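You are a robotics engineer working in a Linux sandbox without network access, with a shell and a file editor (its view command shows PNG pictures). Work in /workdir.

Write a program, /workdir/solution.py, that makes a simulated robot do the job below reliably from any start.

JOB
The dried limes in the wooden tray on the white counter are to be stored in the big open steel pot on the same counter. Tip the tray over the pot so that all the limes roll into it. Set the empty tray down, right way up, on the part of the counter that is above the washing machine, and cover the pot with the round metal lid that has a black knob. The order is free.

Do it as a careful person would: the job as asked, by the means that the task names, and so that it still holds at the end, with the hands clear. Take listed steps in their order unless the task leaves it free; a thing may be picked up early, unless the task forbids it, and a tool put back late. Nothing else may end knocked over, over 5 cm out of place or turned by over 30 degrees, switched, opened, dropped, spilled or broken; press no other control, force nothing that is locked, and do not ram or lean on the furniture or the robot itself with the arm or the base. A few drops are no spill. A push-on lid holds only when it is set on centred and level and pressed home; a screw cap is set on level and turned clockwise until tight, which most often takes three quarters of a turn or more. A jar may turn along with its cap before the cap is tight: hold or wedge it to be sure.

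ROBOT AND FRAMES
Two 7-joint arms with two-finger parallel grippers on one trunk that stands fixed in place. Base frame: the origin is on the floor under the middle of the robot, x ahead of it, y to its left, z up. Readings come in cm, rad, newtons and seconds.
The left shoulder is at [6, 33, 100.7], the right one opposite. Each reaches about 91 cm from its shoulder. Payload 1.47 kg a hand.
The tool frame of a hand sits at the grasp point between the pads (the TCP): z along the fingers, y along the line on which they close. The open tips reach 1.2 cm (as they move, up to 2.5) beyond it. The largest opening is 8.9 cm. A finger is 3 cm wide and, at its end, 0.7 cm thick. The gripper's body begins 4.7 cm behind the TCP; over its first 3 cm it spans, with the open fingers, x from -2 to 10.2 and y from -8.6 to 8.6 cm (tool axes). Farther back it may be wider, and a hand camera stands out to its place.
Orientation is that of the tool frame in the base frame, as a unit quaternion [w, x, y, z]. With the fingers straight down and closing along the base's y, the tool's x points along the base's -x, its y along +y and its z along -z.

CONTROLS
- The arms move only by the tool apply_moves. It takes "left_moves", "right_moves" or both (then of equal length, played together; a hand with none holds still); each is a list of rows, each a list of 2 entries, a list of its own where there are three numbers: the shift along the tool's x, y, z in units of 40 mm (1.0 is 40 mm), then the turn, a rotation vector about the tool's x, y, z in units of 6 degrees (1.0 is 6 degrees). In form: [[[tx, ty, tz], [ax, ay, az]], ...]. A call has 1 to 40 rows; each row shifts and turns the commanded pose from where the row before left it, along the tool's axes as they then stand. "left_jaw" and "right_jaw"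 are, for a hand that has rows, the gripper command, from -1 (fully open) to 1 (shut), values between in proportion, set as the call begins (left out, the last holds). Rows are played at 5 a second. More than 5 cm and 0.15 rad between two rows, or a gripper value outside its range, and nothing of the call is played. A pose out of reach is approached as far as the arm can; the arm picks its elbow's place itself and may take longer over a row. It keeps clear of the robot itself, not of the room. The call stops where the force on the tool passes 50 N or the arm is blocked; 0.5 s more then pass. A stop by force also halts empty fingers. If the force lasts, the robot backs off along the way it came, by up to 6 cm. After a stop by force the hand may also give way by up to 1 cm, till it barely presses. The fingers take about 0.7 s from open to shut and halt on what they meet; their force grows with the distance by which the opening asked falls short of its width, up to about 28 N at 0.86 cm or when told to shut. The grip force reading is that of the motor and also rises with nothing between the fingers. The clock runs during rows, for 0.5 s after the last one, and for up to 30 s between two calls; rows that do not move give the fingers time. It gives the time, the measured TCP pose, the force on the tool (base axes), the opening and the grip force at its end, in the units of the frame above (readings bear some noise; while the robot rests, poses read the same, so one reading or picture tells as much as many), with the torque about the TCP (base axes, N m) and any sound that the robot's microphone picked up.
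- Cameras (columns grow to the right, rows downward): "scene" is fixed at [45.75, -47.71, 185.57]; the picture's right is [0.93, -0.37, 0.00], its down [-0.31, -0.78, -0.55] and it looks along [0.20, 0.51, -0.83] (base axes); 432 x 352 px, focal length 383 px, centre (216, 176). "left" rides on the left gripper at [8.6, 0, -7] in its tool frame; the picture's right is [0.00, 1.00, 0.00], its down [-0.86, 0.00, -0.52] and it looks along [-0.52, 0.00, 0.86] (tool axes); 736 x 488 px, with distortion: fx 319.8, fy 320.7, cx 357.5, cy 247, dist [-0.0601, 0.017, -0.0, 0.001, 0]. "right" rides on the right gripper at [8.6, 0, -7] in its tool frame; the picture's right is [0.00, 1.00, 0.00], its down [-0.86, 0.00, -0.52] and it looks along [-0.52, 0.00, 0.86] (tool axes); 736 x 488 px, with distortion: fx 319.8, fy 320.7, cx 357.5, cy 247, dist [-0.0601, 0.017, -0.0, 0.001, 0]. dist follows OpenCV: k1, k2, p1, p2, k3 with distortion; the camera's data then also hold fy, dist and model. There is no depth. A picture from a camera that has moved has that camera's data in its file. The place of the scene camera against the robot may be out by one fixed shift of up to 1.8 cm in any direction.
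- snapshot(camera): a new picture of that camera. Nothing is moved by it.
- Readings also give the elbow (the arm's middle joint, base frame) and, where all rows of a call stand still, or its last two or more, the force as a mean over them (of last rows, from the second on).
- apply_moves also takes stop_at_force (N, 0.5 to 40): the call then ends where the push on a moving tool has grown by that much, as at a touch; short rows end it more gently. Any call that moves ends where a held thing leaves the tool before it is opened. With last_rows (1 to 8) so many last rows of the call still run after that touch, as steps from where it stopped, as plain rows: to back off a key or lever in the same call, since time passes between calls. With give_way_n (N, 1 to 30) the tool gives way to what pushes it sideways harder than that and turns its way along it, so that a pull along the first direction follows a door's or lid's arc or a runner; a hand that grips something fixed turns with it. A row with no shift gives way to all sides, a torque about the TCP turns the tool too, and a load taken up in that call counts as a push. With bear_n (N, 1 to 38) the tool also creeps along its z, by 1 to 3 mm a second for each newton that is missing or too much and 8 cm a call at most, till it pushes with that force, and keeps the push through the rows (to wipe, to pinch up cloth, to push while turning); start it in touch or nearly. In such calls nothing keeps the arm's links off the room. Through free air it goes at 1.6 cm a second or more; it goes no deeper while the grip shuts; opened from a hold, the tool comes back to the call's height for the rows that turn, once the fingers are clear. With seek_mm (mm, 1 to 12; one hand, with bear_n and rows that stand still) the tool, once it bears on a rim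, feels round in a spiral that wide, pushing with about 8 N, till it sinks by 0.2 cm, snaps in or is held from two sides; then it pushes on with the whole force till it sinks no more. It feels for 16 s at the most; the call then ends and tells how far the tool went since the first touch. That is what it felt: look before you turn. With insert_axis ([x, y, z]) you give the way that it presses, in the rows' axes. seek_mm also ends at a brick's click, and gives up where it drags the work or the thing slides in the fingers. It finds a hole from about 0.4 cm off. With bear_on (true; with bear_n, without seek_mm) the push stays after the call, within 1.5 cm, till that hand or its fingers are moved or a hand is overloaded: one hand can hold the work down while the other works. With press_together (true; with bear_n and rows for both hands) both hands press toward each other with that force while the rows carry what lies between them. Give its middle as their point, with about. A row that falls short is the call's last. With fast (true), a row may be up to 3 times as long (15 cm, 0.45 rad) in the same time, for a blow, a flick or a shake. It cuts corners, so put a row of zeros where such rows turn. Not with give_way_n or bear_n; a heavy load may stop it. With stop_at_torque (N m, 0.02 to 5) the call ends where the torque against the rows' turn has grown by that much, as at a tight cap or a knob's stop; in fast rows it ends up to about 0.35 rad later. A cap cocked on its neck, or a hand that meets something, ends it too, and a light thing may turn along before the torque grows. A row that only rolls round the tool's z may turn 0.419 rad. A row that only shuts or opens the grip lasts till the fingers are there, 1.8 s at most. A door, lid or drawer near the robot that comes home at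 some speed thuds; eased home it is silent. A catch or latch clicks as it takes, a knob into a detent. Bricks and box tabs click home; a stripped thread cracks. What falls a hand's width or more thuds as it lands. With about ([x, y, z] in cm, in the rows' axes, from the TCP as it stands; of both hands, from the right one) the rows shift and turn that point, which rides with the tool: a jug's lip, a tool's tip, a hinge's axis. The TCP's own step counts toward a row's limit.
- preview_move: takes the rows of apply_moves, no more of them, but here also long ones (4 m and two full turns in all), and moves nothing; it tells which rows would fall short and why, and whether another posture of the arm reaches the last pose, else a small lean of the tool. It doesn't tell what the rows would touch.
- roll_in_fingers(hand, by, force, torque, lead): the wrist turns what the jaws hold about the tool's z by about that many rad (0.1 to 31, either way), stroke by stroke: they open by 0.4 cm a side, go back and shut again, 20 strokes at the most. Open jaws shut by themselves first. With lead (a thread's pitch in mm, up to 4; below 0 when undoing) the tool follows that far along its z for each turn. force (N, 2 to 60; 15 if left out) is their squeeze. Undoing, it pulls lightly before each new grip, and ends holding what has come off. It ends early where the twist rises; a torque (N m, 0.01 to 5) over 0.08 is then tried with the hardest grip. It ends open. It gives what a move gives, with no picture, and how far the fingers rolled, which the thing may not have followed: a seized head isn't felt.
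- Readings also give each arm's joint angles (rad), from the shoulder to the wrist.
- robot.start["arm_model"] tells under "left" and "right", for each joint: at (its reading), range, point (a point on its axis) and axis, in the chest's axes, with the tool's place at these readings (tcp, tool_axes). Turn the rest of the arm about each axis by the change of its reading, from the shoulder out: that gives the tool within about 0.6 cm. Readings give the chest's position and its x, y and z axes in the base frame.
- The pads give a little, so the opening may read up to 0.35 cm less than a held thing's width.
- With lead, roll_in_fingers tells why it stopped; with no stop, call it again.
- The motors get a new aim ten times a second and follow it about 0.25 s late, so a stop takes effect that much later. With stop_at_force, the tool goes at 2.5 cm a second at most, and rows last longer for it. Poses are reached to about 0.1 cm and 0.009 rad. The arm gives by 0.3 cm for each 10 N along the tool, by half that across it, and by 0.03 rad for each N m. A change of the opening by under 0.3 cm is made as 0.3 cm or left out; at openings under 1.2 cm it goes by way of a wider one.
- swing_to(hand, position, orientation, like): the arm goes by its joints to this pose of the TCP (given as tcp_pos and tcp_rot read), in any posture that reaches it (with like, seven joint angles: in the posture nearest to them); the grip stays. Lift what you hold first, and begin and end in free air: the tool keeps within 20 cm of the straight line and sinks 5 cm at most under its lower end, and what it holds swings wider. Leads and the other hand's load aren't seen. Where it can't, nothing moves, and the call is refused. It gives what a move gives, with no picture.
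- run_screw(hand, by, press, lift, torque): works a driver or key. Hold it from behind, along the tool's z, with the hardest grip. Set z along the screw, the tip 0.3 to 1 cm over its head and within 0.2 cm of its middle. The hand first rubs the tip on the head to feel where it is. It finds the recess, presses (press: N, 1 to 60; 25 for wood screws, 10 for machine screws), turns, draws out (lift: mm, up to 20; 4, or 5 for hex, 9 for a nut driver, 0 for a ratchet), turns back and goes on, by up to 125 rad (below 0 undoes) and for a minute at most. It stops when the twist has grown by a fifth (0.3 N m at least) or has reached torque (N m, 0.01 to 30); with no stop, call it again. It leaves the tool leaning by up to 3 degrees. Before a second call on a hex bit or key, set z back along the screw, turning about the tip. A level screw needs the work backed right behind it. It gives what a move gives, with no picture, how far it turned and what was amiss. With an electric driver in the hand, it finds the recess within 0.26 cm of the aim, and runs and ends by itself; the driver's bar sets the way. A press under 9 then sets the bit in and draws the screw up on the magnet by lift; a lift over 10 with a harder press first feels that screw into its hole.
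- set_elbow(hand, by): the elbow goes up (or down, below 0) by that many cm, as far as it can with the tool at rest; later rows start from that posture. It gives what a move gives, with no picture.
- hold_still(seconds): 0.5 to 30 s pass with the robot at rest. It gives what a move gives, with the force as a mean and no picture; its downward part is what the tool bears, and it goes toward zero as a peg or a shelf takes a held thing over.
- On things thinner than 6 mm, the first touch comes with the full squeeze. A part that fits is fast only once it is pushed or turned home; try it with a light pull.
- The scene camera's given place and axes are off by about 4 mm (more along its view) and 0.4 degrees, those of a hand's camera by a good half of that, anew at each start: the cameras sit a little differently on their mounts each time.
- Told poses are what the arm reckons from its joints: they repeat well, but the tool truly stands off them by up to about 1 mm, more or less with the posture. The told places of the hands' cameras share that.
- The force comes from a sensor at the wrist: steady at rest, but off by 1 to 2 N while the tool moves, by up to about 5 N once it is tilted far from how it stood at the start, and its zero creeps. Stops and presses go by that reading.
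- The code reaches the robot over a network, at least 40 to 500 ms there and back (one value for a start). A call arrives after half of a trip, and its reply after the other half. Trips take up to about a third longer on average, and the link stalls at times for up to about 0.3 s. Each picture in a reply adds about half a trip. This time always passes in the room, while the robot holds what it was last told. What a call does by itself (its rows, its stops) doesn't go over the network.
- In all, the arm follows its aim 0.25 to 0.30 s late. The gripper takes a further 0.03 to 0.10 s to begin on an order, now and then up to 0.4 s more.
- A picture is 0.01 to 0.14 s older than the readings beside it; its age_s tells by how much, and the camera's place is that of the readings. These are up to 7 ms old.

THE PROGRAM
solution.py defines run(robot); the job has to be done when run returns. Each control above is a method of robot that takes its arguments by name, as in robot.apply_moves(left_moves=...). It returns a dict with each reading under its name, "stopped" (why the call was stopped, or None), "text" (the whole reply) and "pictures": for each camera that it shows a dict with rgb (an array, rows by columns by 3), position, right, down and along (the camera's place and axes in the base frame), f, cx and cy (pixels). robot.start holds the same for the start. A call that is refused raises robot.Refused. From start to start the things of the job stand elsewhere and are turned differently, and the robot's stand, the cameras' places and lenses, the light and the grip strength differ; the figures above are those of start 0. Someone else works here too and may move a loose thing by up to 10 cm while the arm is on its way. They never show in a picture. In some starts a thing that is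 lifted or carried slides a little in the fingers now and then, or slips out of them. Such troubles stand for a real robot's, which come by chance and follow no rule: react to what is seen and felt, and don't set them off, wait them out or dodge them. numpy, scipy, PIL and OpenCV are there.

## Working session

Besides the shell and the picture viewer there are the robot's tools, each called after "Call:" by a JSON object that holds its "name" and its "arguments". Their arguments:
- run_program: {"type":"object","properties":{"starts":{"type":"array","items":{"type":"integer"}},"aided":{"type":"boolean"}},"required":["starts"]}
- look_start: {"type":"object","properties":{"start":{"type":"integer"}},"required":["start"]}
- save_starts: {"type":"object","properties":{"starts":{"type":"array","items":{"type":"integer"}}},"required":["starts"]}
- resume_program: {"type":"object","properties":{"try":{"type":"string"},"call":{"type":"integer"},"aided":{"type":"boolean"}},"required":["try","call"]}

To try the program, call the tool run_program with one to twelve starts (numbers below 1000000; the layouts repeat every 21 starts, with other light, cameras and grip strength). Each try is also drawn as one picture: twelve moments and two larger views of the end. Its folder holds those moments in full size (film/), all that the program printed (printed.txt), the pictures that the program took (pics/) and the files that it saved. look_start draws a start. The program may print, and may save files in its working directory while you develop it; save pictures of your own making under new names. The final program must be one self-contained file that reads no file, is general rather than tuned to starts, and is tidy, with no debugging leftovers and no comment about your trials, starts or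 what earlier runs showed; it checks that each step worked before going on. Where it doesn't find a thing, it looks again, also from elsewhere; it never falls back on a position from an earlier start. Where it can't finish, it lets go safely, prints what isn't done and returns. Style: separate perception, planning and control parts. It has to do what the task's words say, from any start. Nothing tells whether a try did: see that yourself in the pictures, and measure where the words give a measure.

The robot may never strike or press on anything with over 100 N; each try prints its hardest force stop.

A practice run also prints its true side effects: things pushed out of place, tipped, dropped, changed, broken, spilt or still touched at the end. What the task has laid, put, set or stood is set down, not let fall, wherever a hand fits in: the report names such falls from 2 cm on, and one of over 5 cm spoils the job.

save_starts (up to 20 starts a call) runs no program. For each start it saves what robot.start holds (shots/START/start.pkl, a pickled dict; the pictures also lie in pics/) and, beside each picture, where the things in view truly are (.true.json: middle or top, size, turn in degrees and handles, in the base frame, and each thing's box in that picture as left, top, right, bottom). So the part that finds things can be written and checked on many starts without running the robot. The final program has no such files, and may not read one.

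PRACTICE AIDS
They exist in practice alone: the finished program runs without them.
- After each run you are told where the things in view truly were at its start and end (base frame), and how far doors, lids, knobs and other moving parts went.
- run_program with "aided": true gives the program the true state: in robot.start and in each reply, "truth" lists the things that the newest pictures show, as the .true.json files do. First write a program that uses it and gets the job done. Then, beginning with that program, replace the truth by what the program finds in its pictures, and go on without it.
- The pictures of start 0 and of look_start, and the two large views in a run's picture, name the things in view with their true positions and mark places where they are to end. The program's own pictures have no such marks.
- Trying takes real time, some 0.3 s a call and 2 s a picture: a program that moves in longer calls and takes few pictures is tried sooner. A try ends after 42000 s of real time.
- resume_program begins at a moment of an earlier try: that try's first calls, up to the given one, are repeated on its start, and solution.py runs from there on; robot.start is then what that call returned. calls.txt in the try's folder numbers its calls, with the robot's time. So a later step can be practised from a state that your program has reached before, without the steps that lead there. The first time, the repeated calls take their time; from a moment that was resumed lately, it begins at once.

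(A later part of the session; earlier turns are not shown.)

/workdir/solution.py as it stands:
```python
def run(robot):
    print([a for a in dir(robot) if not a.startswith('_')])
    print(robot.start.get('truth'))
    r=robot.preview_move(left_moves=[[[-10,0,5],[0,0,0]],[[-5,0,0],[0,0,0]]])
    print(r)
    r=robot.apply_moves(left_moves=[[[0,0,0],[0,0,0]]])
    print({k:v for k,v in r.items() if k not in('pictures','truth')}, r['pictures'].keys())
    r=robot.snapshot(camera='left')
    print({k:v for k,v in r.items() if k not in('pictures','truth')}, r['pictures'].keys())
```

Call:
{"name": "run_program", "arguments": {"starts": [0], "aided": true}}

```text
start 0: the program ran to its end; ended at 2 s after 3 calls; force stops 0; side effects: none; picture: runs/002_start0/film.png
truly, at the start (base frame, cm): dried lime tray middle [76.0, 33.0, 89.5], turned 0.0 degrees; festive pot middle [82.0, 5.0, 94.0], turned 0.0 degrees; dried lime middle [83.0, 41.8, 89.0], turned 179.0 degrees; dried lime middle [74.0, 41.3, 88.8], turned 74.0 degrees; dried lime middle [68.6, 43.0, 89.1], turned -167.0 degrees; dried lime middle [78.8, 36.8, 89.1], turned 144.0 degrees; dried lime middle [74.6, 36.4, 88.8], turned -17.0 degrees; dried lime middle [69.3, 38.9, 88.8], turned 133.0 degrees; dried lime middle [83.0, 32.5, 89.3], turned 171.0 degrees; dried lime middle [78.8, 33.3, 89.1], turned -108.0 degrees; dried lime middle [74.0, 33.1, 89.3], turned -174.0 degrees; dried lime middle [68.7, 32.1, 88.9], turned 157.0 degrees; dried lime middle [82.7, 28.2, 89.3], turned -6.0 degrees; dried lime middle [77.1, 28.4, 88.9], turned -91.0 degrees; dried lime middle [74.6, 28.4, 88.8], turned -140.0 degrees; dried lime middle [69.2, 29.2, 88.9], turned -179.0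 degrees
truly, at the end (base frame, cm): dried lime tray middle [76.0, 33.0, 89.5], turned 0.0 degrees; festive pot middle [82.0, 5.0, 94.0], turned 0.0 degrees; dried lime middle [83.0, 41.8, 89.0], turned 179.0 degrees; dried lime middle [74.0, 41.3, 88.8], turned 74.0 degrees; dried lime middle [68.6, 43.0, 89.1], turned -167.0 degrees; dried lime middle [78.8, 36.8, 89.1], turned 144.0 degrees; dried lime middle [74.6, 36.4, 88.8], turned -17.0 degrees; dried lime middle [69.3, 38.9, 88.8], turned 133.0 degrees; dried lime middle [83.0, 32.5, 89.3], turned 171.0 degrees; dried lime middle [78.8, 33.3, 89.1], turned -108.0 degrees; dried lime middle [74.0, 33.1, 89.3], turned -174.0 degrees; dried lime middle [68.7, 32.1, 88.9], turned 157.0 degrees; dried lime middle [82.7, 28.2, 89.3], turned -6.0 degrees; dried lime middle [77.1, 28.4, 88.9], turned -91.0 degrees; dried lime middle [74.6, 28.4, 88.8], turned -140.0 degrees; dried lime middle [69.2, 29.2, 88.9], turned -179.0 degrees
.3, 3.0, 2.8], 'yaw': 157.0, 'tilt': 48, 'foot_top_z': [86.7, 91.2]}, {'name': 'dried lime', 'centre': [82.7, 28.2, 89.3], 'size': [3.5, 3.2, 3.0], 'yaw': -6.0, 'tilt': 13, 'foot_top_z': [87.3, 91.2]}, {'name': 'dried lime', 'centre': [77.1, 28.4, 88.9], 'size': [3.2, 3.0, 2.8], 'yaw': -91.0, 'tilt': 63, 'foot_top_z': [86.9, 90.9]}, {'name': 'dried lime', 'centre': [74.6, 28.4, 88.8], 'size': [3.1, 2.9, 2.7], 'yaw': -140.0, 'tilt': 44, 'foot_top_z': [86.5, 91.2]}, {'name': 'dried lime', 'centre': [69.2, 29.2, 88.9], 'size': [3.3, 3.0, 2.8], 'yaw': -179.0, 'tilt': 34, 'foot_top_z': [86.7, 91.0]}], 'pictures': {}}
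{'stopped': None, 'text': "t: 1.3\nleft_tcp_pos: [35.33, 16.89, 126.6]\nleft_tcp_rot: [0.0, 0.0, 1.0, 0.0]\nleft_contact_force: [0.2, 0.1, 0.0]\nleft_mean force: [-0.01, -0.02, -0.01]\nleft_moment: [-0.01, 0.03, 0.0]\nleft_gripper_width: 8.87\nleft_gripper_force: 0.1\nleft_joint angles: [0.977, -0.278, -0.339, 1.41, -0.099, 1.993, -2.532]\nleft_elbow: [5.6, 36.7, 130.21]\nright_tcp_pos: [31.08, -7.78, 126.59]\nright_tcp_rot: [0.0, 0.0, 1.0, 0.0]\nright_contact_force: [0.0, 0.0, 0.0]\nright_mean force: [-0.03, 0.01, -0.02]\nright_moment: [0.0, 0.01, 0.0]\nright_gripper_width: 8.87\nright_gripper_force: 0.0\nright_joint angles: [0.695, -0.188, 0.075, 1.346, 0.016, 1.983, -2.368]\nright_elbow: [5.49, -32.92, 130.5]\nleft joints allow a turn about the tool's z of: [0.524, -5.76]\nchest position: [-0.0, -0.01, 100.7]\nchest axes: [[1.0, 0.0, 0.0], [0.0, 1.0, 0.0], [0.0, 0.0, 1.0]]", 't': 1.3, 'left_tcp_pos': [35.33, 16.89, 126.6], 'left_tcp_rot': [0.0, 0.0, 1.0, 0.0], 'left_contact_force': [0.2, 0.1, 0.0], 'left_mean force': [-0.01, -0.02, -0.01], 'left_moment': [-0.01, 0.03, 0.0], 'left_gripper_width': 8.87, 'left_gripper_force': 0.1, 'left_joint angles': [0.977, -0.278, -0.339, 1.41, -0.099, 1.993, -2.532], 'left_elbow': [5.6, 36.7, 130.21], 'right_tcp_pos': [31.08, -7.78, 126.59], 'right_tcp_rot': [0.0, 0.0, 1.0, 0.0], 'right_contact_force': [0.0, 0.0, 0.0], 'right_mean force': [-0.03, 0.01, -0.02], 'right_moment': [0.0, 0.01, 0.0], 'right_gripper_width': 8.87, 'right_gripper_force': 0.0, 'right_joint angles': [0.695, -0.188, 0.075, 1.346, 0.016, 1.983, -2.368], 'right_elbow': [5.49, -32.92, 130.5], "left joints allow a turn about the tool's z of": [0.524, -5.76], 'chest position': [-0.0, -0.01, 100.7], 'chest axes': [[1.0, 0.0, 0.0], [0.0, 1.0, 0.0], [0.0, 0.0, 1.0]]} dict_keys([])
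{'stopped': None, 'text': 'taken', 'taken': ''} dict_keys(['left'])
```

Call:
{"name": "look_start", "arguments": {"start": 3}}

```text
t: 0.0
left_tcp_pos: [34.71, 18.09, 126.65]
left_tcp_rot: [-0.001, 0.0, 1.0, -0.001]
left_contact_force: [0.0, 0.0, 0.0]
left_moment: [0.0, 0.0, 0.0]
left_gripper_width: 8.87
left_gripper_force: 0.1
left_joint angles: [1.471, -0.407, -0.623, 1.429, -0.258, 2.035, -2.372]
left_elbow: [8.29, 40.9, 129.29]
right_tcp_pos: [35.18, -17.11, 126.6]
right_tcp_rot: [0.0, 0.0, 1.0, 0.0]
right_contact_force: [0.0, 0.0, 0.0]
right_moment: [0.0, 0.0, 0.0]
right_gripper_width: 8.87
right_gripper_force: 0.0
right_joint angles: [1.356, -0.342, -0.576, 1.41, -0.204, 2.012, -2.423]
right_elbow: [7.6, -39.21, 129.8]
chest position: [-0.0, -0.01, 100.69]
chest axes: [[1.0, 0.0, 0.0], [0.0, 1.0, 0.0], [0.0, 0.0, 1.0]]
pictures: runs/003_start3/pics/000_scene.png, runs/003_start3/pics/000_right.png, runs/003_start3/pics/000_left.png
```

```bash
cd /workdir && ls -R runs/002_start0 | head -40; cut -c1-600 runs/002_start0/printed.txt | head -5; cat runs/002_start0/calls.txt | cut -c1-300
```

```text
runs/002_start0:
calls.txt
film
film.png
pics
printed.txt
solution.py

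runs/002_start0/film:
00_0s.png
01_0s.png
02_0s.png
03_0s.png
04_0s.png
05_0s.png
06_2s.png
07_2s.png
08_2s.png
09_2s.png
10_2s.png
11_2s.png

runs/002_start0/pics:
000_left.json
000_left.png
000_right.json
000_right.png
000_scene.json
000_scene.png
003_left.json
003_left.png
['Refused', 'start']
[{'name': 'dried lime tray', 'centre': [76.0, 33.0, 89.5], 'size': [22.0, 27.0, 4.0], 'yaw': 0.0, 'tilt': 0, 'foot_top_z': [87.5, 91.5]}, {'name': 'festive pot', 'centre': [82.0, 5.0, 94.0], 'size': [30.5, 23.0, 13.0], 'yaw': 0.0, 'tilt': 0, 'foot_top_z': [87.5, 100.5]}, {'name': 'dried lime', 'centre': [83.0, 41.8, 89.0], 'size': [3.3, 3.0, 2.8], 'yaw': 179.0, 'tilt': 22, 'foot_top_z': [87.1, 90.8]}, {'name': 'dried lime', 'centre': [74.0, 41.3, 88.8], 'size': [3.4, 3.1, 2.9], 'yaw': 74.0, 'tilt': 34, 'foot_top_z': [86.4, 91.2]}, {'name': 'dried lime', 'centre': [68.6, 43.0, 89.1], 'size': [3
{'stopped': None, 'text': 'left hand would fall short: row 1, 2 (row 1: the arm is stretched; short by 10.3 cm and 0.0 rad; no clear posture reaches the last pose from here)', 'left hand would fall short': 'row 1, 2 (row 1: the arm is stretched; short by 10.3 cm and 0.0 rad; no clear posture reaches the last pose from here)', 'truth': [{'name': 'dried lime tray', 'centre': [76.0, 33.0, 89.5], 'size': [22.0, 27.0, 4.0], 'yaw': 0.0, 'tilt': 0, 'foot_top_z': [87.5, 91.5]}, {'name': 'festive pot', 'centre': [82.0, 5.0, 94.0], 'size': [30.5, 23.0, 13.0], 'yaw': 0.0, 'tilt': 0, 'foot_top_z': [87.5, 
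{'stopped': None, 'text': "t: 1.3\nleft_tcp_pos: [35.33, 16.89, 126.6]\nleft_tcp_rot: [0.0, 0.0, 1.0, 0.0]\nleft_contact_force: [0.2, 0.1, 0.0]\nleft_mean force: [-0.01, -0.02, -0.01]\nleft_moment: [-0.01, 0.03, 0.0]\nleft_gripper_width: 8.87\nleft_gripper_force: 0.1\nleft_joint angles: [0.977, -0.278, -0.339, 1.41, -0.099, 1.993, -2.532]\nleft_elbow: [5.6, 36.7, 130.21]\nright_tcp_pos: [31.08, -7.78, 126.59]\nright_tcp_rot: [0.0, 0.0, 1.0, 0.0]\nright_contact_force: [0.0, 0.0, 0.0]\nright_mean force: [-0.03, 0.01, -0.02]\nright_moment: [0.0, 0.01, 0.0]\nright_gripper_width: 8.87\nright_grippe
{'stopped': None, 'text': 'taken', 'taken': ''} dict_keys(['left'])
1 0.2 s preview_move
2 1.3 s apply_moves
3 1.6 s snapshot
```

View /workdir/runs/002_start0/film.png

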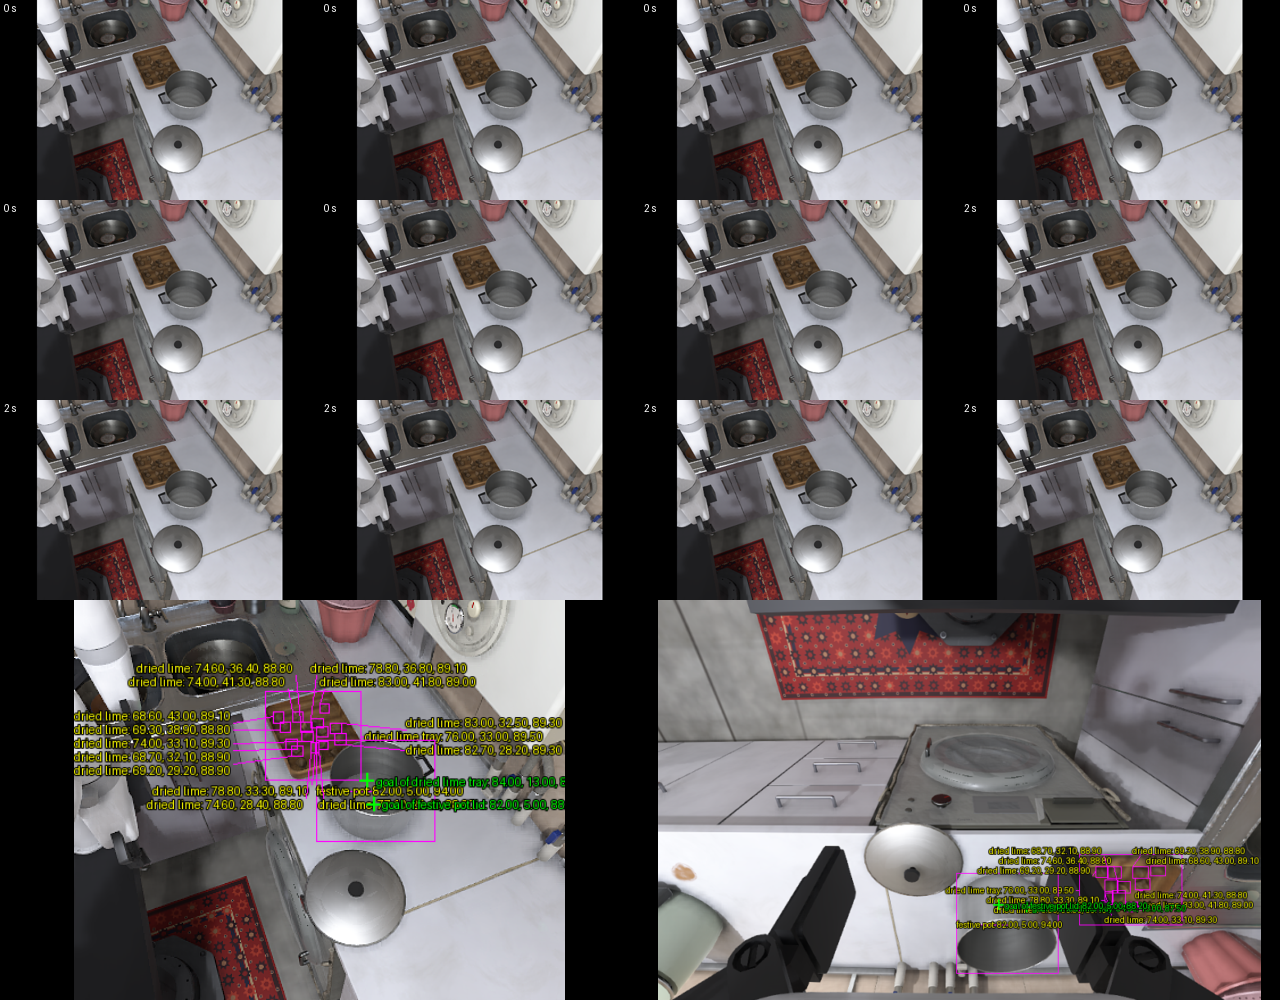

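View /workdir/runs/003_start3/pics/000_scene.png

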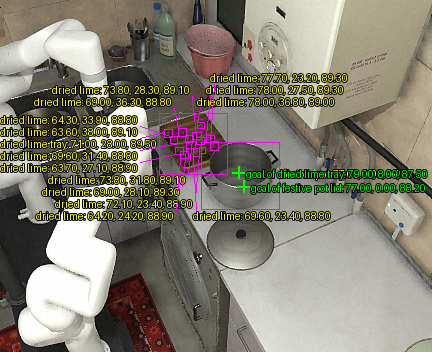

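```bash
cd /workdir && mkdir -p dev && cat > dev/cam.py <<'E'
import numpy as np, cv2, json, pickle
class Cam:
    def __init__(s,p):
        s.rgb=p.get('rgb'); s.pos=np.array(p['position'],float)
        R=np.array([p['right'],p['down'],p['along']],float).T
        u,_,vt=np.linalg.svd(R); s.R=u@vt
        s.K=np.array([[p['f'],0,p['cx']],[0,p.get('fy',p['f']),p['cy']],[0,0,1.]])
        s.dist=np.array(p.get('dist',[0]*5),float)
    def project(s,P):
        P=np.asarray(P,float); c=(P-s.pos)@s.R
        z=np.maximum(c[...,2],1e-3); x=c[...,0]/z; y=c[...,1]/z
        r2=np.minimum(x*x+y*y,4); k1,k2,p1,p2,k3=s.dist
        g=1+k1*r2+k2*r2**2+k3*r2**3
        xd=x*g+2*p1*x*y+p2*(r2+2*x*x); yd=y*g+p1*(r2+2*y*y)+2*p2*x*y
        return np.stack([s.K[0,0]*xd+s.K[0,2],s.K[1,1]*yd+s.K[1,2]],-1)
    def rays(s,uv):
        uv=np.asarray(uv,float).reshape(-1,1,2)
        n=cv2.undistortPointsIter(uv,s.K,s.dist,None,None,(3,30,1e-8)).reshape(-1,2)
        d=np.c_[n,np.ones(len(n))]@s.R.T
        return d/np.linalg.norm(d,axis=1,keepdims=True)
    def on_plane(s,uv,v,ax=2):
        d=s.rays(uv); return s.pos+d*((v-s.pos[ax])/d[:,ax])[:,None]
def load(path):
    p=json.load(open(path.replace('.png','.json'))); p['rgb']=cv2.imread(path)[...,::-1].copy(); return Cam(p)
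def top(c,z,x0,x1,y0,y1,s=5):
    X,Y=np.meshgrid(np.arange(x1,x0,-1/s),np.arange(y1,y0,-1/s),indexing='ij')
    uv=c.project(np.stack([X,Y,np.full_like(X,z)],-1)).astype(np.float32)
    return cv2.remap(c.rgb,uv[...,0],uv[...,1],cv2.INTER_LINEAR)
def tri(cs,uvs):
    A=np.zeros((3,3));b=np.zeros(3)
    for c,uv in zip(cs,uvs):
        d=c.rays([uv])[0]; M=np.eye(3)-np.outer(d,d); A+=M; b+=M@c.pos
    return np.linalg.solve(A,b)
E
cat > dev/t1.py <<'E'
import sys; sys.path.insert(0,'dev')
from cam import *
ims=[]
for i in range(20):
    c=load(f'shots/{i}/pics/000_right.png')
    t=[x for x in json.load(open(f'shots/{i}/pics/000_scene.true.json'))['things'] if x['name']=='festive pot'][0]['centre']
    im=top(c,87.5,t[0]-35,t[0]+35,t[1]-55,t[1]+50,4)[...,::-1].copy()
    for k in range(-50,51,10):
        cv2.line(im,(int((50-k)*4),0),(int((50-k)*4),8),(0,0,255))
        cv2.line(im,(0,int((35-k)*4)),(8,int((35-k)*4)),(0,0,255))
    cv2.putText(im,f'{i} {t[:2]}',(5,25),0,0.6,(0,255,0),2)
    ims.append(im)
cv2.imwrite('v/a.png',np.vstack([np.hstack(ims[r*4:r*4+4]) for r in range(5)]))
for i in range(20):
    s=pickle.load(open(f'shots/{i}/start.pkl','rb'))
    print(i,s['left_tcp_pos'],s['left_tcp_rot'],s['left_joint angles'],s['right_tcp_pos'],s['right_joint angles'],s['chest position'],s['pictures']['left']['f'],s['pictures']['left']['rgb'].shape)
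E
python3 dev/t1.py
```

```text
0 [35.33, 16.89, 126.6] [0.0, 0.0, 1.0, 0.0] [0.977, -0.278, -0.339, 1.41, -0.099, 1.993, -2.532] [31.08, -7.78, 126.59] [0.695, -0.188, 0.075, 1.346, 0.014, 1.983, -2.368] [-0.0, -0.01, 100.7] 319.8 (488, 736, 3)
1 [25.27, 55.29, 126.62] [0.0, 0.001, 1.0, 0.001] [-0.782, -0.38, -0.047, 1.517, -0.021, 2.004, 2.306] [30.62, -9.42, 129.2] [0.675, -0.168, 0.07, 1.23, 0.014, 2.077, -2.391] [-0.01, -0.0, 100.68] 319.8 (488, 736, 3)
2 [33.09, 21.05, 126.59] [0.0, -0.002, 1.0, 0.001] [1.077, -0.428, -0.393, 1.508, -0.178, 2.026, -2.501] [30.97, -7.87, 126.58] [0.724, -0.192, 0.049, 1.351, 0.01, 1.984, -2.367] [0.0, -0.01, 100.7] 319.8 (488, 736, 3)
3 [34.71, 18.09, 126.65] [-0.001, 0.0, 1.0, -0.001] [1.471, -0.407, -0.623, 1.429, -0.258, 2.035, -2.372] [35.18, -17.11, 126.6] [1.356, -0.342, -0.576, 1.41, -0.204, 2.012, -2.423] [-0.0, -0.01, 100.69] 319.8 (488, 736, 3)
4 [29.5, 12.58, 128.67] [-0.001, -0.001, 1.0, 0.0] [0.775, -0.276, -0.04, 1.354, -0.012, 2.065, -2.41] [30.9, -8.54, 126.67] [0.696, -0.209, 0.061, 1.365, 0.014, 1.984, -2.377] [-0.03, 0.01, 100.69] 319.8 (488, 736, 3)
5 [27.97, 15.58, 130.84] [-0.001, 0.0, 1.0, 0.0] [0.838, -0.311, -0.105, 1.297, -0.038, 2.155, -2.424] [30.46, -9.79, 129.96] [0.695, -0.157, 0.051, 1.19, 0.009, 2.107, -2.395] [-0.01, -0.01, 100.69] 319.8 (488, 736, 3)
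6 [26.09, 18.6, 132.96] [-0.002, -0.003, 1.0, 0.001] [0.881, -0.337, -0.145, 1.222, -0.061, 2.257, -2.431] [31.6, -5.42, 126.6] [0.735, -0.117, 0.075, 1.272, 0.01, 1.986, -2.327] [-0.02, -0.01, 100.7] 319.8 (488, 736, 3)
7 [26.57, 17.86, 132.85] [0.0, -0.001, 1.0, 0.0] [0.916, -0.323, -0.162, 1.216, -0.066, 2.243, -2.421] [30.32, -10.33, 126.63] [0.691, -0.264, 0.042, 1.417, 0.012, 1.988, -2.405] [-0.01, 0.02, 100.69] 319.8 (488, 736, 3)
8 [33.3, 20.62, 126.6] [0.0, 0.0, 1.0, 0.0] [1.428, -0.492, -0.562, 1.489, -0.29, 2.061, -2.36] [29.77, -11.82, 126.62] [0.768, -0.307, -0.026, 1.456, -0.009, 1.991, -2.405] [0.0, 0.0, 100.69] 319.8 (488, 736, 3)
9 [33.59, 20.22, 126.65] [0.001, -0.001, 1.0, 0.0] [0.983, -0.386, -0.342, 1.489, -0.14, 2.012, -2.538] [31.65, -4.61, 126.61] [0.742, -0.096, 0.084, 1.25, 0.009, 1.986, -2.316] [0.01, -0.01, 100.7] 319.8 (488, 736, 3)
10 [33.19, 20.75, 126.59] [0.0, 0.0, 1.0, 0.0] [1.049, -0.414, -0.379, 1.503, -0.166, 2.023, -2.513] [30.67, -9.12, 126.67] [0.686, -0.225, 0.063, 1.381, 0.016, 1.988, -2.389] [0.01, -0.0, 100.7] 319.8 (488, 736, 3)
11 [29.77, 11.74, 131.37] [0.0, 0.0, 1.0, 0.0] [0.648, -0.169, 0.063, 1.147, 0.012, 2.164, -2.426] [30.76, -9.07, 126.61] [0.693, -0.227, 0.058, 1.382, 0.014, 1.983, -2.388] [0.0, -0.03, 100.72] 319.8 (488, 736, 3)
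12 [33.84, 19.71, 126.59] [0.0, 0.0, 1.0, 0.0] [1.25, -0.414, -0.492, 1.475, -0.213, 2.028, -2.443] [30.38, -10.25, 126.59] [0.693, -0.26, 0.042, 1.414, 0.012, 1.988, -2.403] [0.0, -0.01, 100.7] 319.8 (488, 736, 3)
13 [33.54, 20.2, 126.62] [0.0, 0.0, 1.0, 0.0] [0.853, -0.372, -0.265, 1.492, -0.105, 2.007, -2.58] [30.23, -10.88, 130.27] [0.702, -0.175, 0.03, 1.196, 0.007, 2.122, -2.407] [-0.0, 0.01, 100.7] 319.8 (488, 736, 3)
14 [29.89, 11.5, 128.73] [0.0, 0.0, 1.0, 0.0] [0.756, -0.244, -0.017, 1.323, -0.003, 2.063, -2.403] [35.3, -17.06, 126.6] [1.244, -0.316, -0.513, 1.408, -0.169, 2.005, -2.459] [0.01, 0.02, 100.7] 319.8 (488, 736, 3)
15 [27.52, 16.39, 130.9] [0.0, 0.0, 1.0, -0.001] [0.883, -0.337, -0.136, 1.312, -0.052, 2.162, -2.416] [30.43, -10.25, 126.63] [0.695, -0.26, 0.042, 1.414, 0.01, 1.986, -2.402] [-0.01, 0.0, 100.71] 319.8 (488, 736, 3)
16 [33.88, 19.67, 126.62] [0.0, 0.0, 1.0, 0.0] [1.201, -0.401, -0.468, 1.473, -0.197, 2.023, -2.461] [31.18, -7.12, 126.57] [0.728, -0.168, 0.058, 1.328, 0.01, 1.983, -2.353] [-0.01, -0.01, 100.71] 319.8 (488, 736, 3)
17 [34.95, 17.69, 126.62] [0.001, 0.0, 1.0, 0.0] [1.374, -0.367, -0.579, 1.424, -0.22, 2.019, -2.412] [30.68, -9.29, 126.59] [0.75, -0.234, 0.012, 1.391, 0.002, 1.983, -2.381] [0.01, 0.02, 100.72] 319.8 (488, 736, 3)
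18 [25.24, 55.19, 126.63] [0.0, 0.0, 1.0, 0.0] [-0.733, -0.384, -0.077, 1.517, -0.031, 2.005, 2.325] [31.0, -8.19, 126.64] [0.721, -0.199, 0.047, 1.356, 0.01, 1.984, -2.368] [0.0, 0.01, 100.69] 319.8 (488, 736, 3)
19 [26.65, 17.81, 131.81] [0.001, 0.0, 1.0, 0.0] [0.679, -0.349, -0.026, 1.288, -0.012, 2.201, -2.492] [31.28, -7.15, 130.14] [0.649, -0.058, 0.133, 1.075, 0.01, 2.126, -2.354] [-0.01, 0.0, 100.69] 319.8 (488, 736, 3)
```

View /workdir/v/a.png

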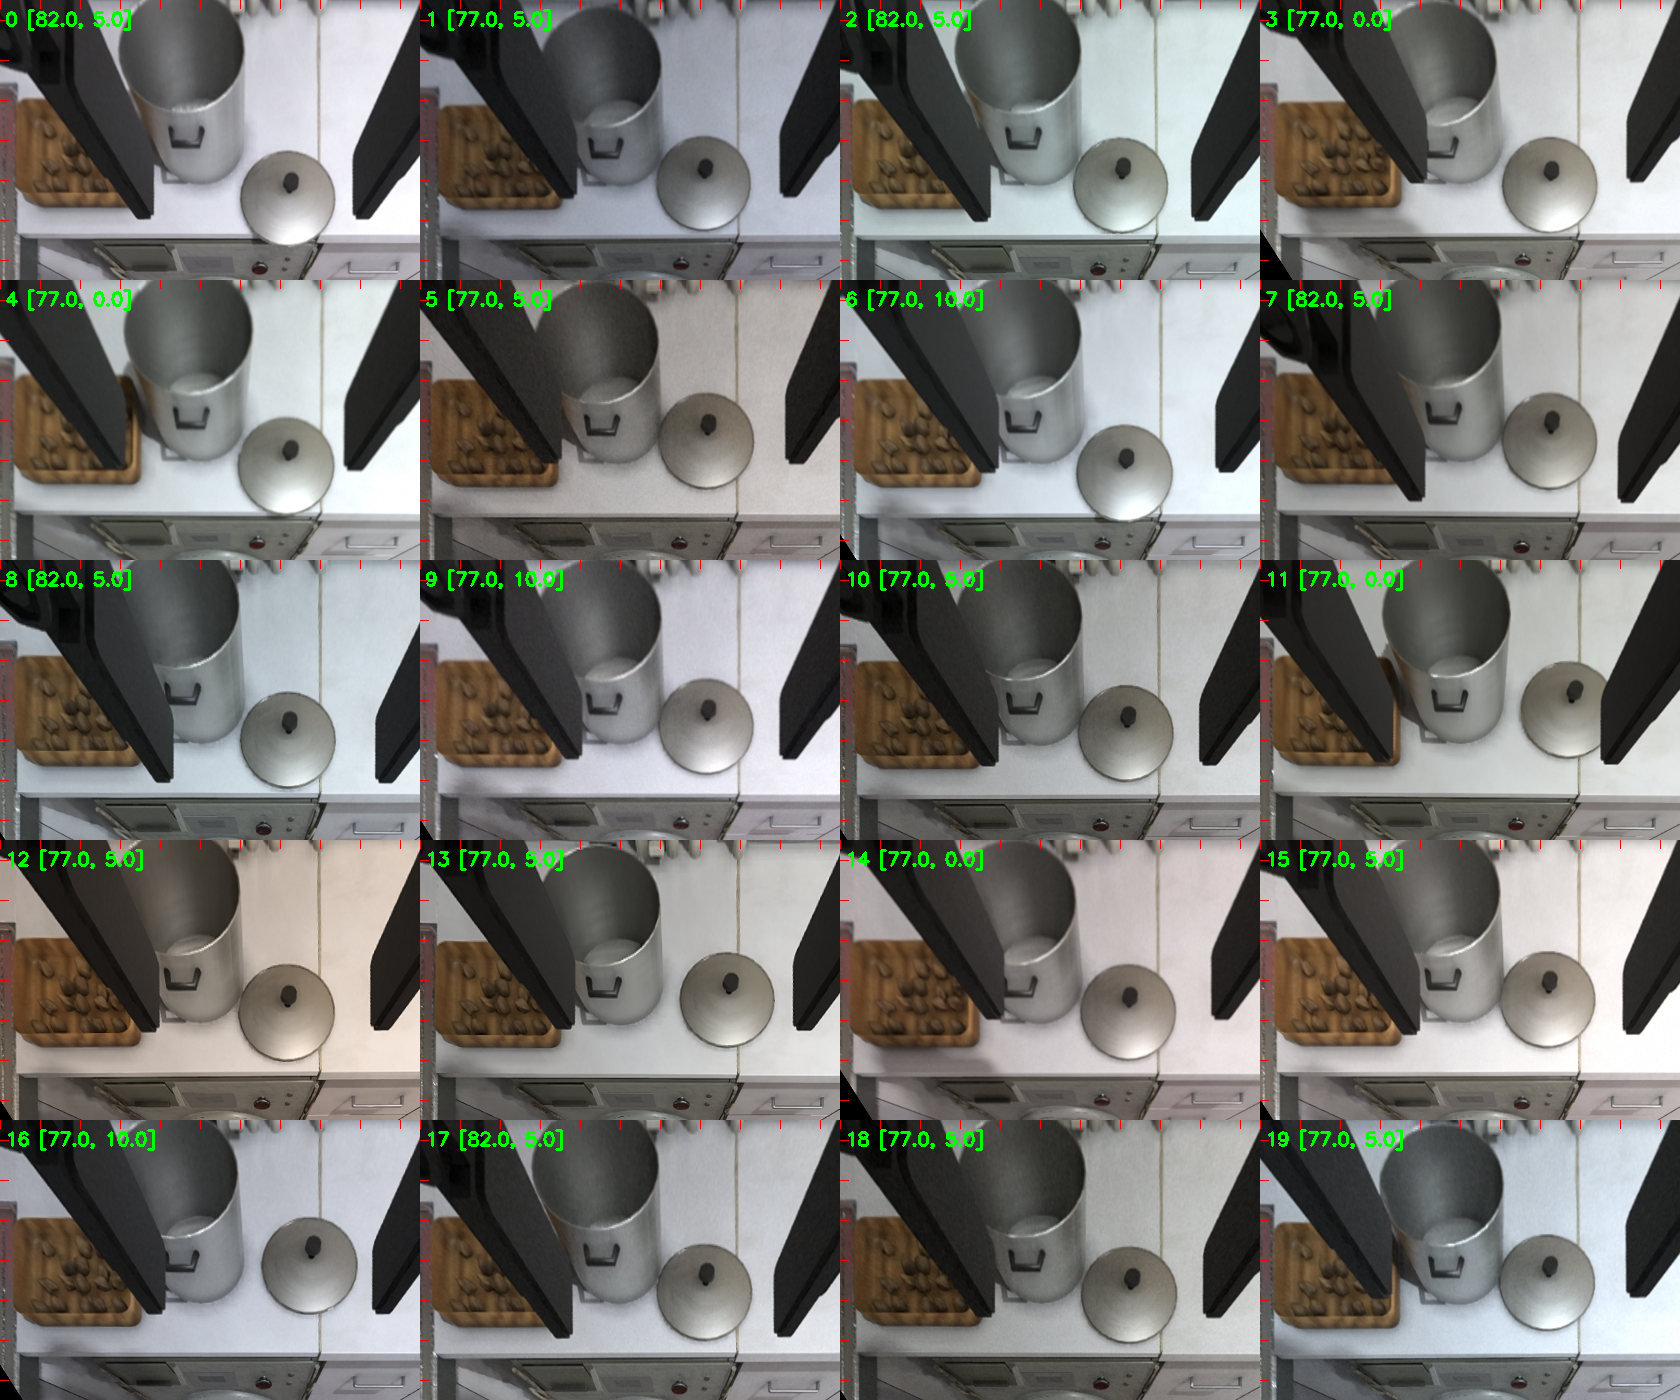

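```bash
cd /workdir && cat > dev/t2.py <<'E'
import sys; sys.path.insert(0,'dev')
from cam import *
L=load('shots/0/pics/000_left.png');R=load('shots/0/pics/000_right.png');S=load('shots/0/pics/000_scene.png')
f=lambda x,y,o=0:(x/1.6,y/1.6-o)
print('knob',tri([L,R],[f(277,505),f(496,1316,488)]))
print('red',tri([L,R],[f(361,360),f(553,1171,488)]))
print('wash bottom R',tri([L,R],[f(404,229),f(502,1025,488)]))
print('wash bottom L',tri([L,R],[f(650,228),f(745,1025,488)]))
print('wash top L',tri([L,R],[f(730,403),f(921,1211,488)]))
print('wash top R',tri([L,R],[f(222,397),f(425,1213,488)]))
print('counter corner',tri([L,R],[f(875,424),f(1064,1235,488)]))
print(L.on_plane([f(100,420),f(600,425),f(875,426)],87.5))
# boiler bottom front corner (right one): scene 0, 3, 12
off={0:(0,0),3:(5,5),12:(5,0),14:(5,5),17:(0,0),19:(5,0),2:(0,0),13:(5,0),18:(5,0),8:(0,0),15:(5,0),6:(5,-5),4:(5,5)}
def C(i):
    c=load(f'shots/{i}/pics/000_scene.png'); c.pos=c.pos+np.r_[off[i],0]; return c
p=tri([C(0),C(3),C(12)],[(403,131),(1614-1296,126),(409,1191-1056)]);print('boiler R',p)
p=tri([C(17),C(2),C(18),C(8),C(4)],[(568-432,1452-1408),(979-864,53),(1008-864,1455-1408),(106,817-704),(146,444-352)]);print('boiler L',p)
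for i in off: print(i,C(i).project(p).round())
E
python3 dev/t2.py
```

```text
knob [ 66.91609333 -16.61554458  91.55009543]
red [ 56.79986824 -10.29540407  75.63084872]
wash bottom R [ 57.22753086 -25.83846624   1.80148953]
wash bottom L [56.93036929 36.5719564   2.50274752]
wash top L [58.3745727  35.3965739  83.04979404]
wash top R [ 58.82509577 -25.96415016  81.91768934]
counter corner [58.66104348 50.68560815 87.36692332]
[[ 58.04875096 -36.76969999  87.5       ]
 [ 58.55721049  19.93890885  87.5       ]
 [ 58.76457473  50.66106086  87.5       ]]
boiler R [ 87.71681834 -22.94874691 140.27189735]
boiler L [ 87.25828226  18.0831507  140.1962397 ]
0 [285.  -9.]
3 [245.  51.]
12 [285.  -8.]
14 [126.  40.]
17 [134.  40.]
19 [150.  39.]
2 [128.  51.]
13 [102.  51.]
18 [137.  48.]
8 [105. 114.]
15 [97. 70.]
6 [127. 105.]
4 [145.  96.]
```

```bash
cd /workdir && cat > dev/kin.py <<'E'
import numpy as np
from scipy.spatial.transform import Rotation as Rot
def rv(v): return Rot.from_rotvec(v).as_matrix()
def lg(R): return Rot.from_matrix(R).as_rotvec()
def Rz(a): return rv([0,0,np.radians(a)])
def Ry(a): return rv([0,np.radians(a),0])
def Rx(a): return rv([np.radians(a),0,0])
def q2m(q): return Rot.from_quat([q[1],q[2],q[3],q[0]]).as_matrix()
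def m2q(R): x,y,z,w=Rot.from_matrix(R).as_quat(); return [float(w),float(x),float(y),float(z)]
def skew(a): return np.array([[0,-a[2],a[1]],[a[2],0,-a[0]],[-a[1],a[0],0]])
class Kin:
    def __init__(s,start,side):
        m=start['arm_model'][side]; c=np.array(start['chest position']); A=np.array(start['chest axes']).T
        s.at=np.array(m['at']); s.lo,s.hi=np.array(m['range']).T
        s.pt=np.array(m['point'])@A.T+c; ax=np.array(m['axis'])@A.T; s.ax=ax/np.linalg.norm(ax,axis=1,keepdims=True)
        s.p0=A@np.array(m['tcp'])+c; s.R0=Rot.from_matrix(A@np.array(m['tool_axes']).T).as_matrix()
        s.K=[skew(a) for a in s.ax]; s.K2=[k@k for k in s.K]
    def fk(s,q):
        R=np.eye(3); t=np.zeros(3); P=[];A=[]
        for i in range(7):
            P.append(R@s.pt[i]+t); A.append(R@s.ax[i])
            d=q[i]-s.at[i]; r=np.eye(3)+np.sin(d)*s.K[i]+(1-np.cos(d))*s.K2[i]
            t=t+R@(s.pt[i]-r@s.pt[i]); R=R@r
        return R@s.p0+t,R@s.R0,np.array(P),np.array(A)
    def ik(s,p,R,q,it=60,margin=0.05):
        q=np.array(q,float)
        for _ in range(it):
            pp,RR,P,A=s.fk(q)
            e=np.r_[(p-pp)/30,lg(R@RR.T)]
            if np.linalg.norm(e)<1e-3: break
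            J=np.vstack([np.cross(A,pp-P).T/30,A.T])
            dq=J.T@np.linalg.solve(J@J.T+2e-3*np.eye(6),e)
            q=np.clip(q+dq*min(1,0.4/np.abs(dq).max()),s.lo+margin,s.hi-margin)
        return q,np.linalg.norm(e)*30
DOWN=np.diag([-1.,1,-1])
E
cat > dev/ctl.py <<'E'
class Arm:
    def __init__(s,robot,side):
        s.robot=robot; s.side=side; s.kin=Kin(robot.start,side); s.take(robot.start)
    def take(s,r):
        s.r=r; s.p=np.array(r[s.side+'_tcp_pos']); s.R=q2m(r[s.side+'_tcp_rot']); s.q=np.array(r[s.side+'_joint angles'])
        s.f=np.array(r.get(s.side+'_mean force',r[s.side+'_contact_force'])); s.m=np.array(r[s.side+'_moment']); s.w=r[s.side+'_gripper_width']
        return r
    def log(s,tag=''):
        print(tag,s.side,'t',s.r['t'],'p',s.p,'q',s.q.round(2),'f',s.f,'m',s.m,'w',s.w,s.r[s.side+'_gripper_force'],s.r['stopped'],s.r.get('sound',''))
    def path(s,poses,step=3.0,ang=6,**kw):
        rows=[];p,R=s.p,s.R
        for p1,R1 in poses:
            p1=np.array(p1,float); w=lg(R.T@R1); n=int(max(1,np.ceil(np.linalg.norm(p1-p)/step),np.ceil(np.degrees(np.linalg.norm(w))/ang)))
            for i in range(n):
                rows.append([((R@rv(w*i/n)).T@(p1-p)/n/4).tolist(),(np.degrees(w)/n/6).tolist()])
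            p,R=p1,R1
        for i in range(0,len(rows),40):
            s.take(s.robot.apply_moves(**{s.side+'_moves':rows[i:i+40]},**kw))
            if s.r['stopped']: break
        return s.r
    def go(s,p,R=None,**kw): return s.path([(p,s.R if R is None else R)],**kw)
    def jaw(s,v,n=4): return s.take(s.robot.apply_moves(**{s.side+'_moves':[[[0,0,0],[0,0,0]]]*n,s.side+'_jaw':v}))
    def swing(s,p,R,like=None):
        kw={} if like is None else {'like':[float(x) for x in like]}
        return s.take(s.robot.swing_to(hand=s.side,position=[float(x) for x in p],orientation=m2q(R),**kw))
    def snap(s): return s.robot.snapshot(camera=s.side)['pictures'][s.side]
E
cat > dev/e1.py <<'E'
def run(robot):
    L=Arm(robot,'left');R=Arm(robot,'right')
    R.go([35,-30,126]);R.log()
    L.go([55,33,115]);L.log();L.snap()
    L.go([58,33,100]);L.log();L.snap()
    L.go([45,33,125]);L.log()
    for A,y in((L,33),(R,-17)):
        Rt=Ry(-45)@Rz(180)@DOWN
        q,e=A.kin.ik(np.array([50,y,120]),Rt,[0,0,0,1.3,0,2.3,0.6]);print(q,e)
        A.swing([50,y,120],Rt,q);A.log();A.snap()
    R.go([64,-17,103]);R.log();R.snap()
    R.go([55,-17,97],Ry(-80)@Rz(180)@DOWN);R.log();R.snap()
    R.go([70,-5,115],Rz(25)@Ry(-60)@Rz(180)@DOWN);R.log();R.snap()
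    L.go([68,33,108]);L.log();L.snap()
    L.go([57,33,95],Ry(-80)@Rz(180)@DOWN);L.log();L.snap()
E
cat dev/kin.py dev/ctl.py dev/e1.py > solution.py
```

```text
(no output)
```

Call:
{"name": "run_program", "arguments": {"starts": [0]}}

```text
start 0: the program ran to its end; ended at 39 s after 20 calls; force stops 0; side effects: none; picture: runs/004_start0/film.png
truly, at the start (base frame, cm): dried lime tray middle [76.0, 33.0, 89.5], turned 0.0 degrees; festive pot middle [82.0, 5.0, 94.0], turned 0.0 degrees; dried lime middle [83.0, 41.8, 89.0], turned 179.0 degrees; dried lime middle [74.0, 41.3, 88.8], turned 74.0 degrees; dried lime middle [68.6, 43.0, 89.1], turned -167.0 degrees; dried lime middle [78.8, 36.8, 89.1], turned 144.0 degrees; dried lime middle [74.6, 36.4, 88.8], turned -17.0 degrees; dried lime middle [69.3, 38.9, 88.8], turned 133.0 degrees; dried lime middle [83.0, 32.5, 89.3], turned 171.0 degrees; dried lime middle [78.8, 33.3, 89.1], turned -108.0 degrees; dried lime middle [74.0, 33.1, 89.3], turned -174.0 degrees; dried lime middle [68.7, 32.1, 88.9], turned 157.0 degrees; dried lime middle [82.7, 28.2, 89.3], turned -6.0 degrees; dried lime middle [77.1, 28.4, 88.9], turned -91.0 degrees; dried lime middle [74.6, 28.4, 88.8], turned -140.0 degrees; dried lime middle [69.2, 29.2, 88.9], turned -179.0 degrees
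truly, at the end (base frame, cm): dried lime tray middle [76.0, 33.0, 89.5], turned 0.0 degrees; festive pot middle [82.0, 5.0, 94.0], turned 0.0 degrees; dried lime middle [83.0, 41.8, 89.0], turned 179.0 degrees; dried lime middle [74.0, 41.3, 88.8], turned 74.0 degrees; dried lime middle [68.6, 43.0, 89.1], turned -167.0 degrees; dried lime middle [78.8, 36.8, 89.1], turned 144.0 degrees; dried lime middle [74.6, 36.4, 88.8], turned -17.0 degrees; dried lime middle [69.3, 38.9, 88.8], turned 133.0 degrees; dried lime middle [83.0, 32.5, 89.3], turned 171.0 degrees; dried lime middle [78.8, 33.3, 89.1], turned -108.0 degrees; dried lime middle [74.0, 33.1, 89.3], turned -174.0 degrees; dried lime middle [68.7, 32.1, 88.9], turned 157.0 degrees; dried lime middle [82.7, 28.2, 89.3], turned -6.0 degrees; dried lime middle [77.1, 28.4, 88.9], turned -91.0 degrees; dried lime middle [74.6, 28.4, 88.8], turned -140.0 degrees; dried lime middle [69.2, 29.2, 88.9], turned -179.0 degrees
 right t 2.4 p [ 35.01 -30.04 126.07] q [ 0.57 -0.43 -0.28  1.55 -0.13  2.   -2.88] f [0.2 0.1 0.2] m [-0.02  0.04  0.  ] w 8.87 0.1 None 
 left t 6.5 p [ 54.98  32.88 115.06] q [ 2.03 -0.26 -1.81  1.4  -0.26  1.68 -2.95] f [-0.1  0.2 -0.1] m [-0.02 -0.01 -0.01] w 8.87 0.0 None 
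 left t 9.9 p [58.01 33.21 99.95] q [ 2.   -0.51 -1.74  1.74 -0.52  1.34 -2.78] f [-0.2  0.1 -0.1] m [-0.01 -0.03 -0.01] w 8.87 0.0 None 
 left t 13.2 p [ 45.02  32.93 124.97] q [ 1.51 -0.37 -1.07  1.31 -0.36  2.   -2.82] f [-0.1  0.3 -0.4] m [-0.02 -0.01  0.  ] w 8.87 0.0 None 
[ 0.13740376 -0.65612793 -0.1010727   2.30413634 -0.13034458  0.70784491
  0.09621814] 0.02149013511025308
 left t 17.5 p [ 50.01  33.03 120.05] q [ 0.14 -0.65 -0.1   2.3  -0.14  0.71  0.1 ] f [0.2 0.  0.2] m [0.03 0.03 0.02] w 8.87 0.0 None 
[ 0.1772791  -0.53185363  0.21723743  2.19273555 -0.25649708  0.75191452
  0.52907305] 0.016094335346984394
 right t 22.9 p [ 50.05 -16.99 119.99] q [ 0.17 -0.53  0.22  2.19 -0.26  0.75  0.53] f [-0.4  0.6 -0.1] m [-0.08 -0.06 -0.07] w 8.87 0.0 None 
 right t 26.1 p [ 63.85 -17.01 102.95] q [-0.06  0.02  0.33  2.15 -0.76  0.28  0.93] f [-0.3  0.9  0. ] m [-0.09 -0.03 -0.09] w 8.87 0.1 None 
 right t 28.6 p [ 54.96 -17.04  97.08] q [ 0.06 -0.13  0.41  2.59 -2.49  0.79  2.79] f [-0.6  0.8 -0.3] m [-0.02 -0.05 -0.13] w 8.87 0.1 None 
 right t 32.4 p [ 70.08  -5.04 114.98] q [-0.31  0.26  0.74  1.8  -0.55  0.11  0.39] f [-0.3  0.9  0.7] m [-0.1   0.07 -0.11] w 8.87 0.1 None 
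 left t 35.5 p [ 68.02  32.94 107.91] q [ 0.18  0.01 -0.18  2.07 -0.    0.28  0.  ] f [-0.3  0.2 -0.1] m [ 0.   -0.05  0.  ] w 8.87 0.1 None 
 left t 38.1 p [57.02 33.   95.08] q [-0.06  0.39  0.06  2.7  -0.   -1.34 -0.03] f [0.  0.1 0.1] m [ 0.01  0.   -0.03] w 8.87 0.0 None
```

```bash
cd /workdir && cat > dev/mont.py <<'E'
import sys,cv2,numpy as np,os
# mont.py out cols scale files...
out,cols,sc=sys.argv[1],int(sys.argv[2]),float(sys.argv[3])
ims=[]
for f in sys.argv[4:]:
    im=cv2.imread(f); im=cv2.resize(im,(int(736*sc),int(736*sc*im.shape[0]/im.shape[1])),interpolation=cv2.INTER_AREA if 736*sc<im.shape[1] else cv2.INTER_CUBIC)
    cv2.putText(im,f.split('/')[1][:14]+' '+os.path.basename(f)[:-4],(3,14),0,0.45,(0,255,0),1); ims.append(im)
h=max(i.shape[0] for i in ims); ims=[cv2.copyMakeBorder(i,0,h-i.shape[0],0,0,0) for i in ims]
while len(ims)%cols: ims.append(np.zeros_like(ims[0]))
cv2.imwrite(out,np.vstack([np.hstack(ims[i:i+cols]) for i in range(0,len(ims),cols)]))
E
ls runs/004_start0/pics/*.png; python3 dev/mont.py v/a.png 3 0.85 $(ls runs/004_start0/pics/*.png | grep -v 000_)
```

```text
runs/004_start0/pics/000_left.png
runs/004_start0/pics/000_right.png
runs/004_start0/pics/000_scene.png
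runs/004_start0/pics/004_left.png
runs/004_start0/pics/006_left.png
runs/004_start0/pics/010_left.png
runs/004_start0/pics/013_right.png
runs/004_start0/pics/015_right.png
runs/004_start0/pics/018_right.png
runs/004_start0/pics/020_right.png
runs/004_start0/pics/023_left.png
runs/004_start0/pics/025_left.png
```

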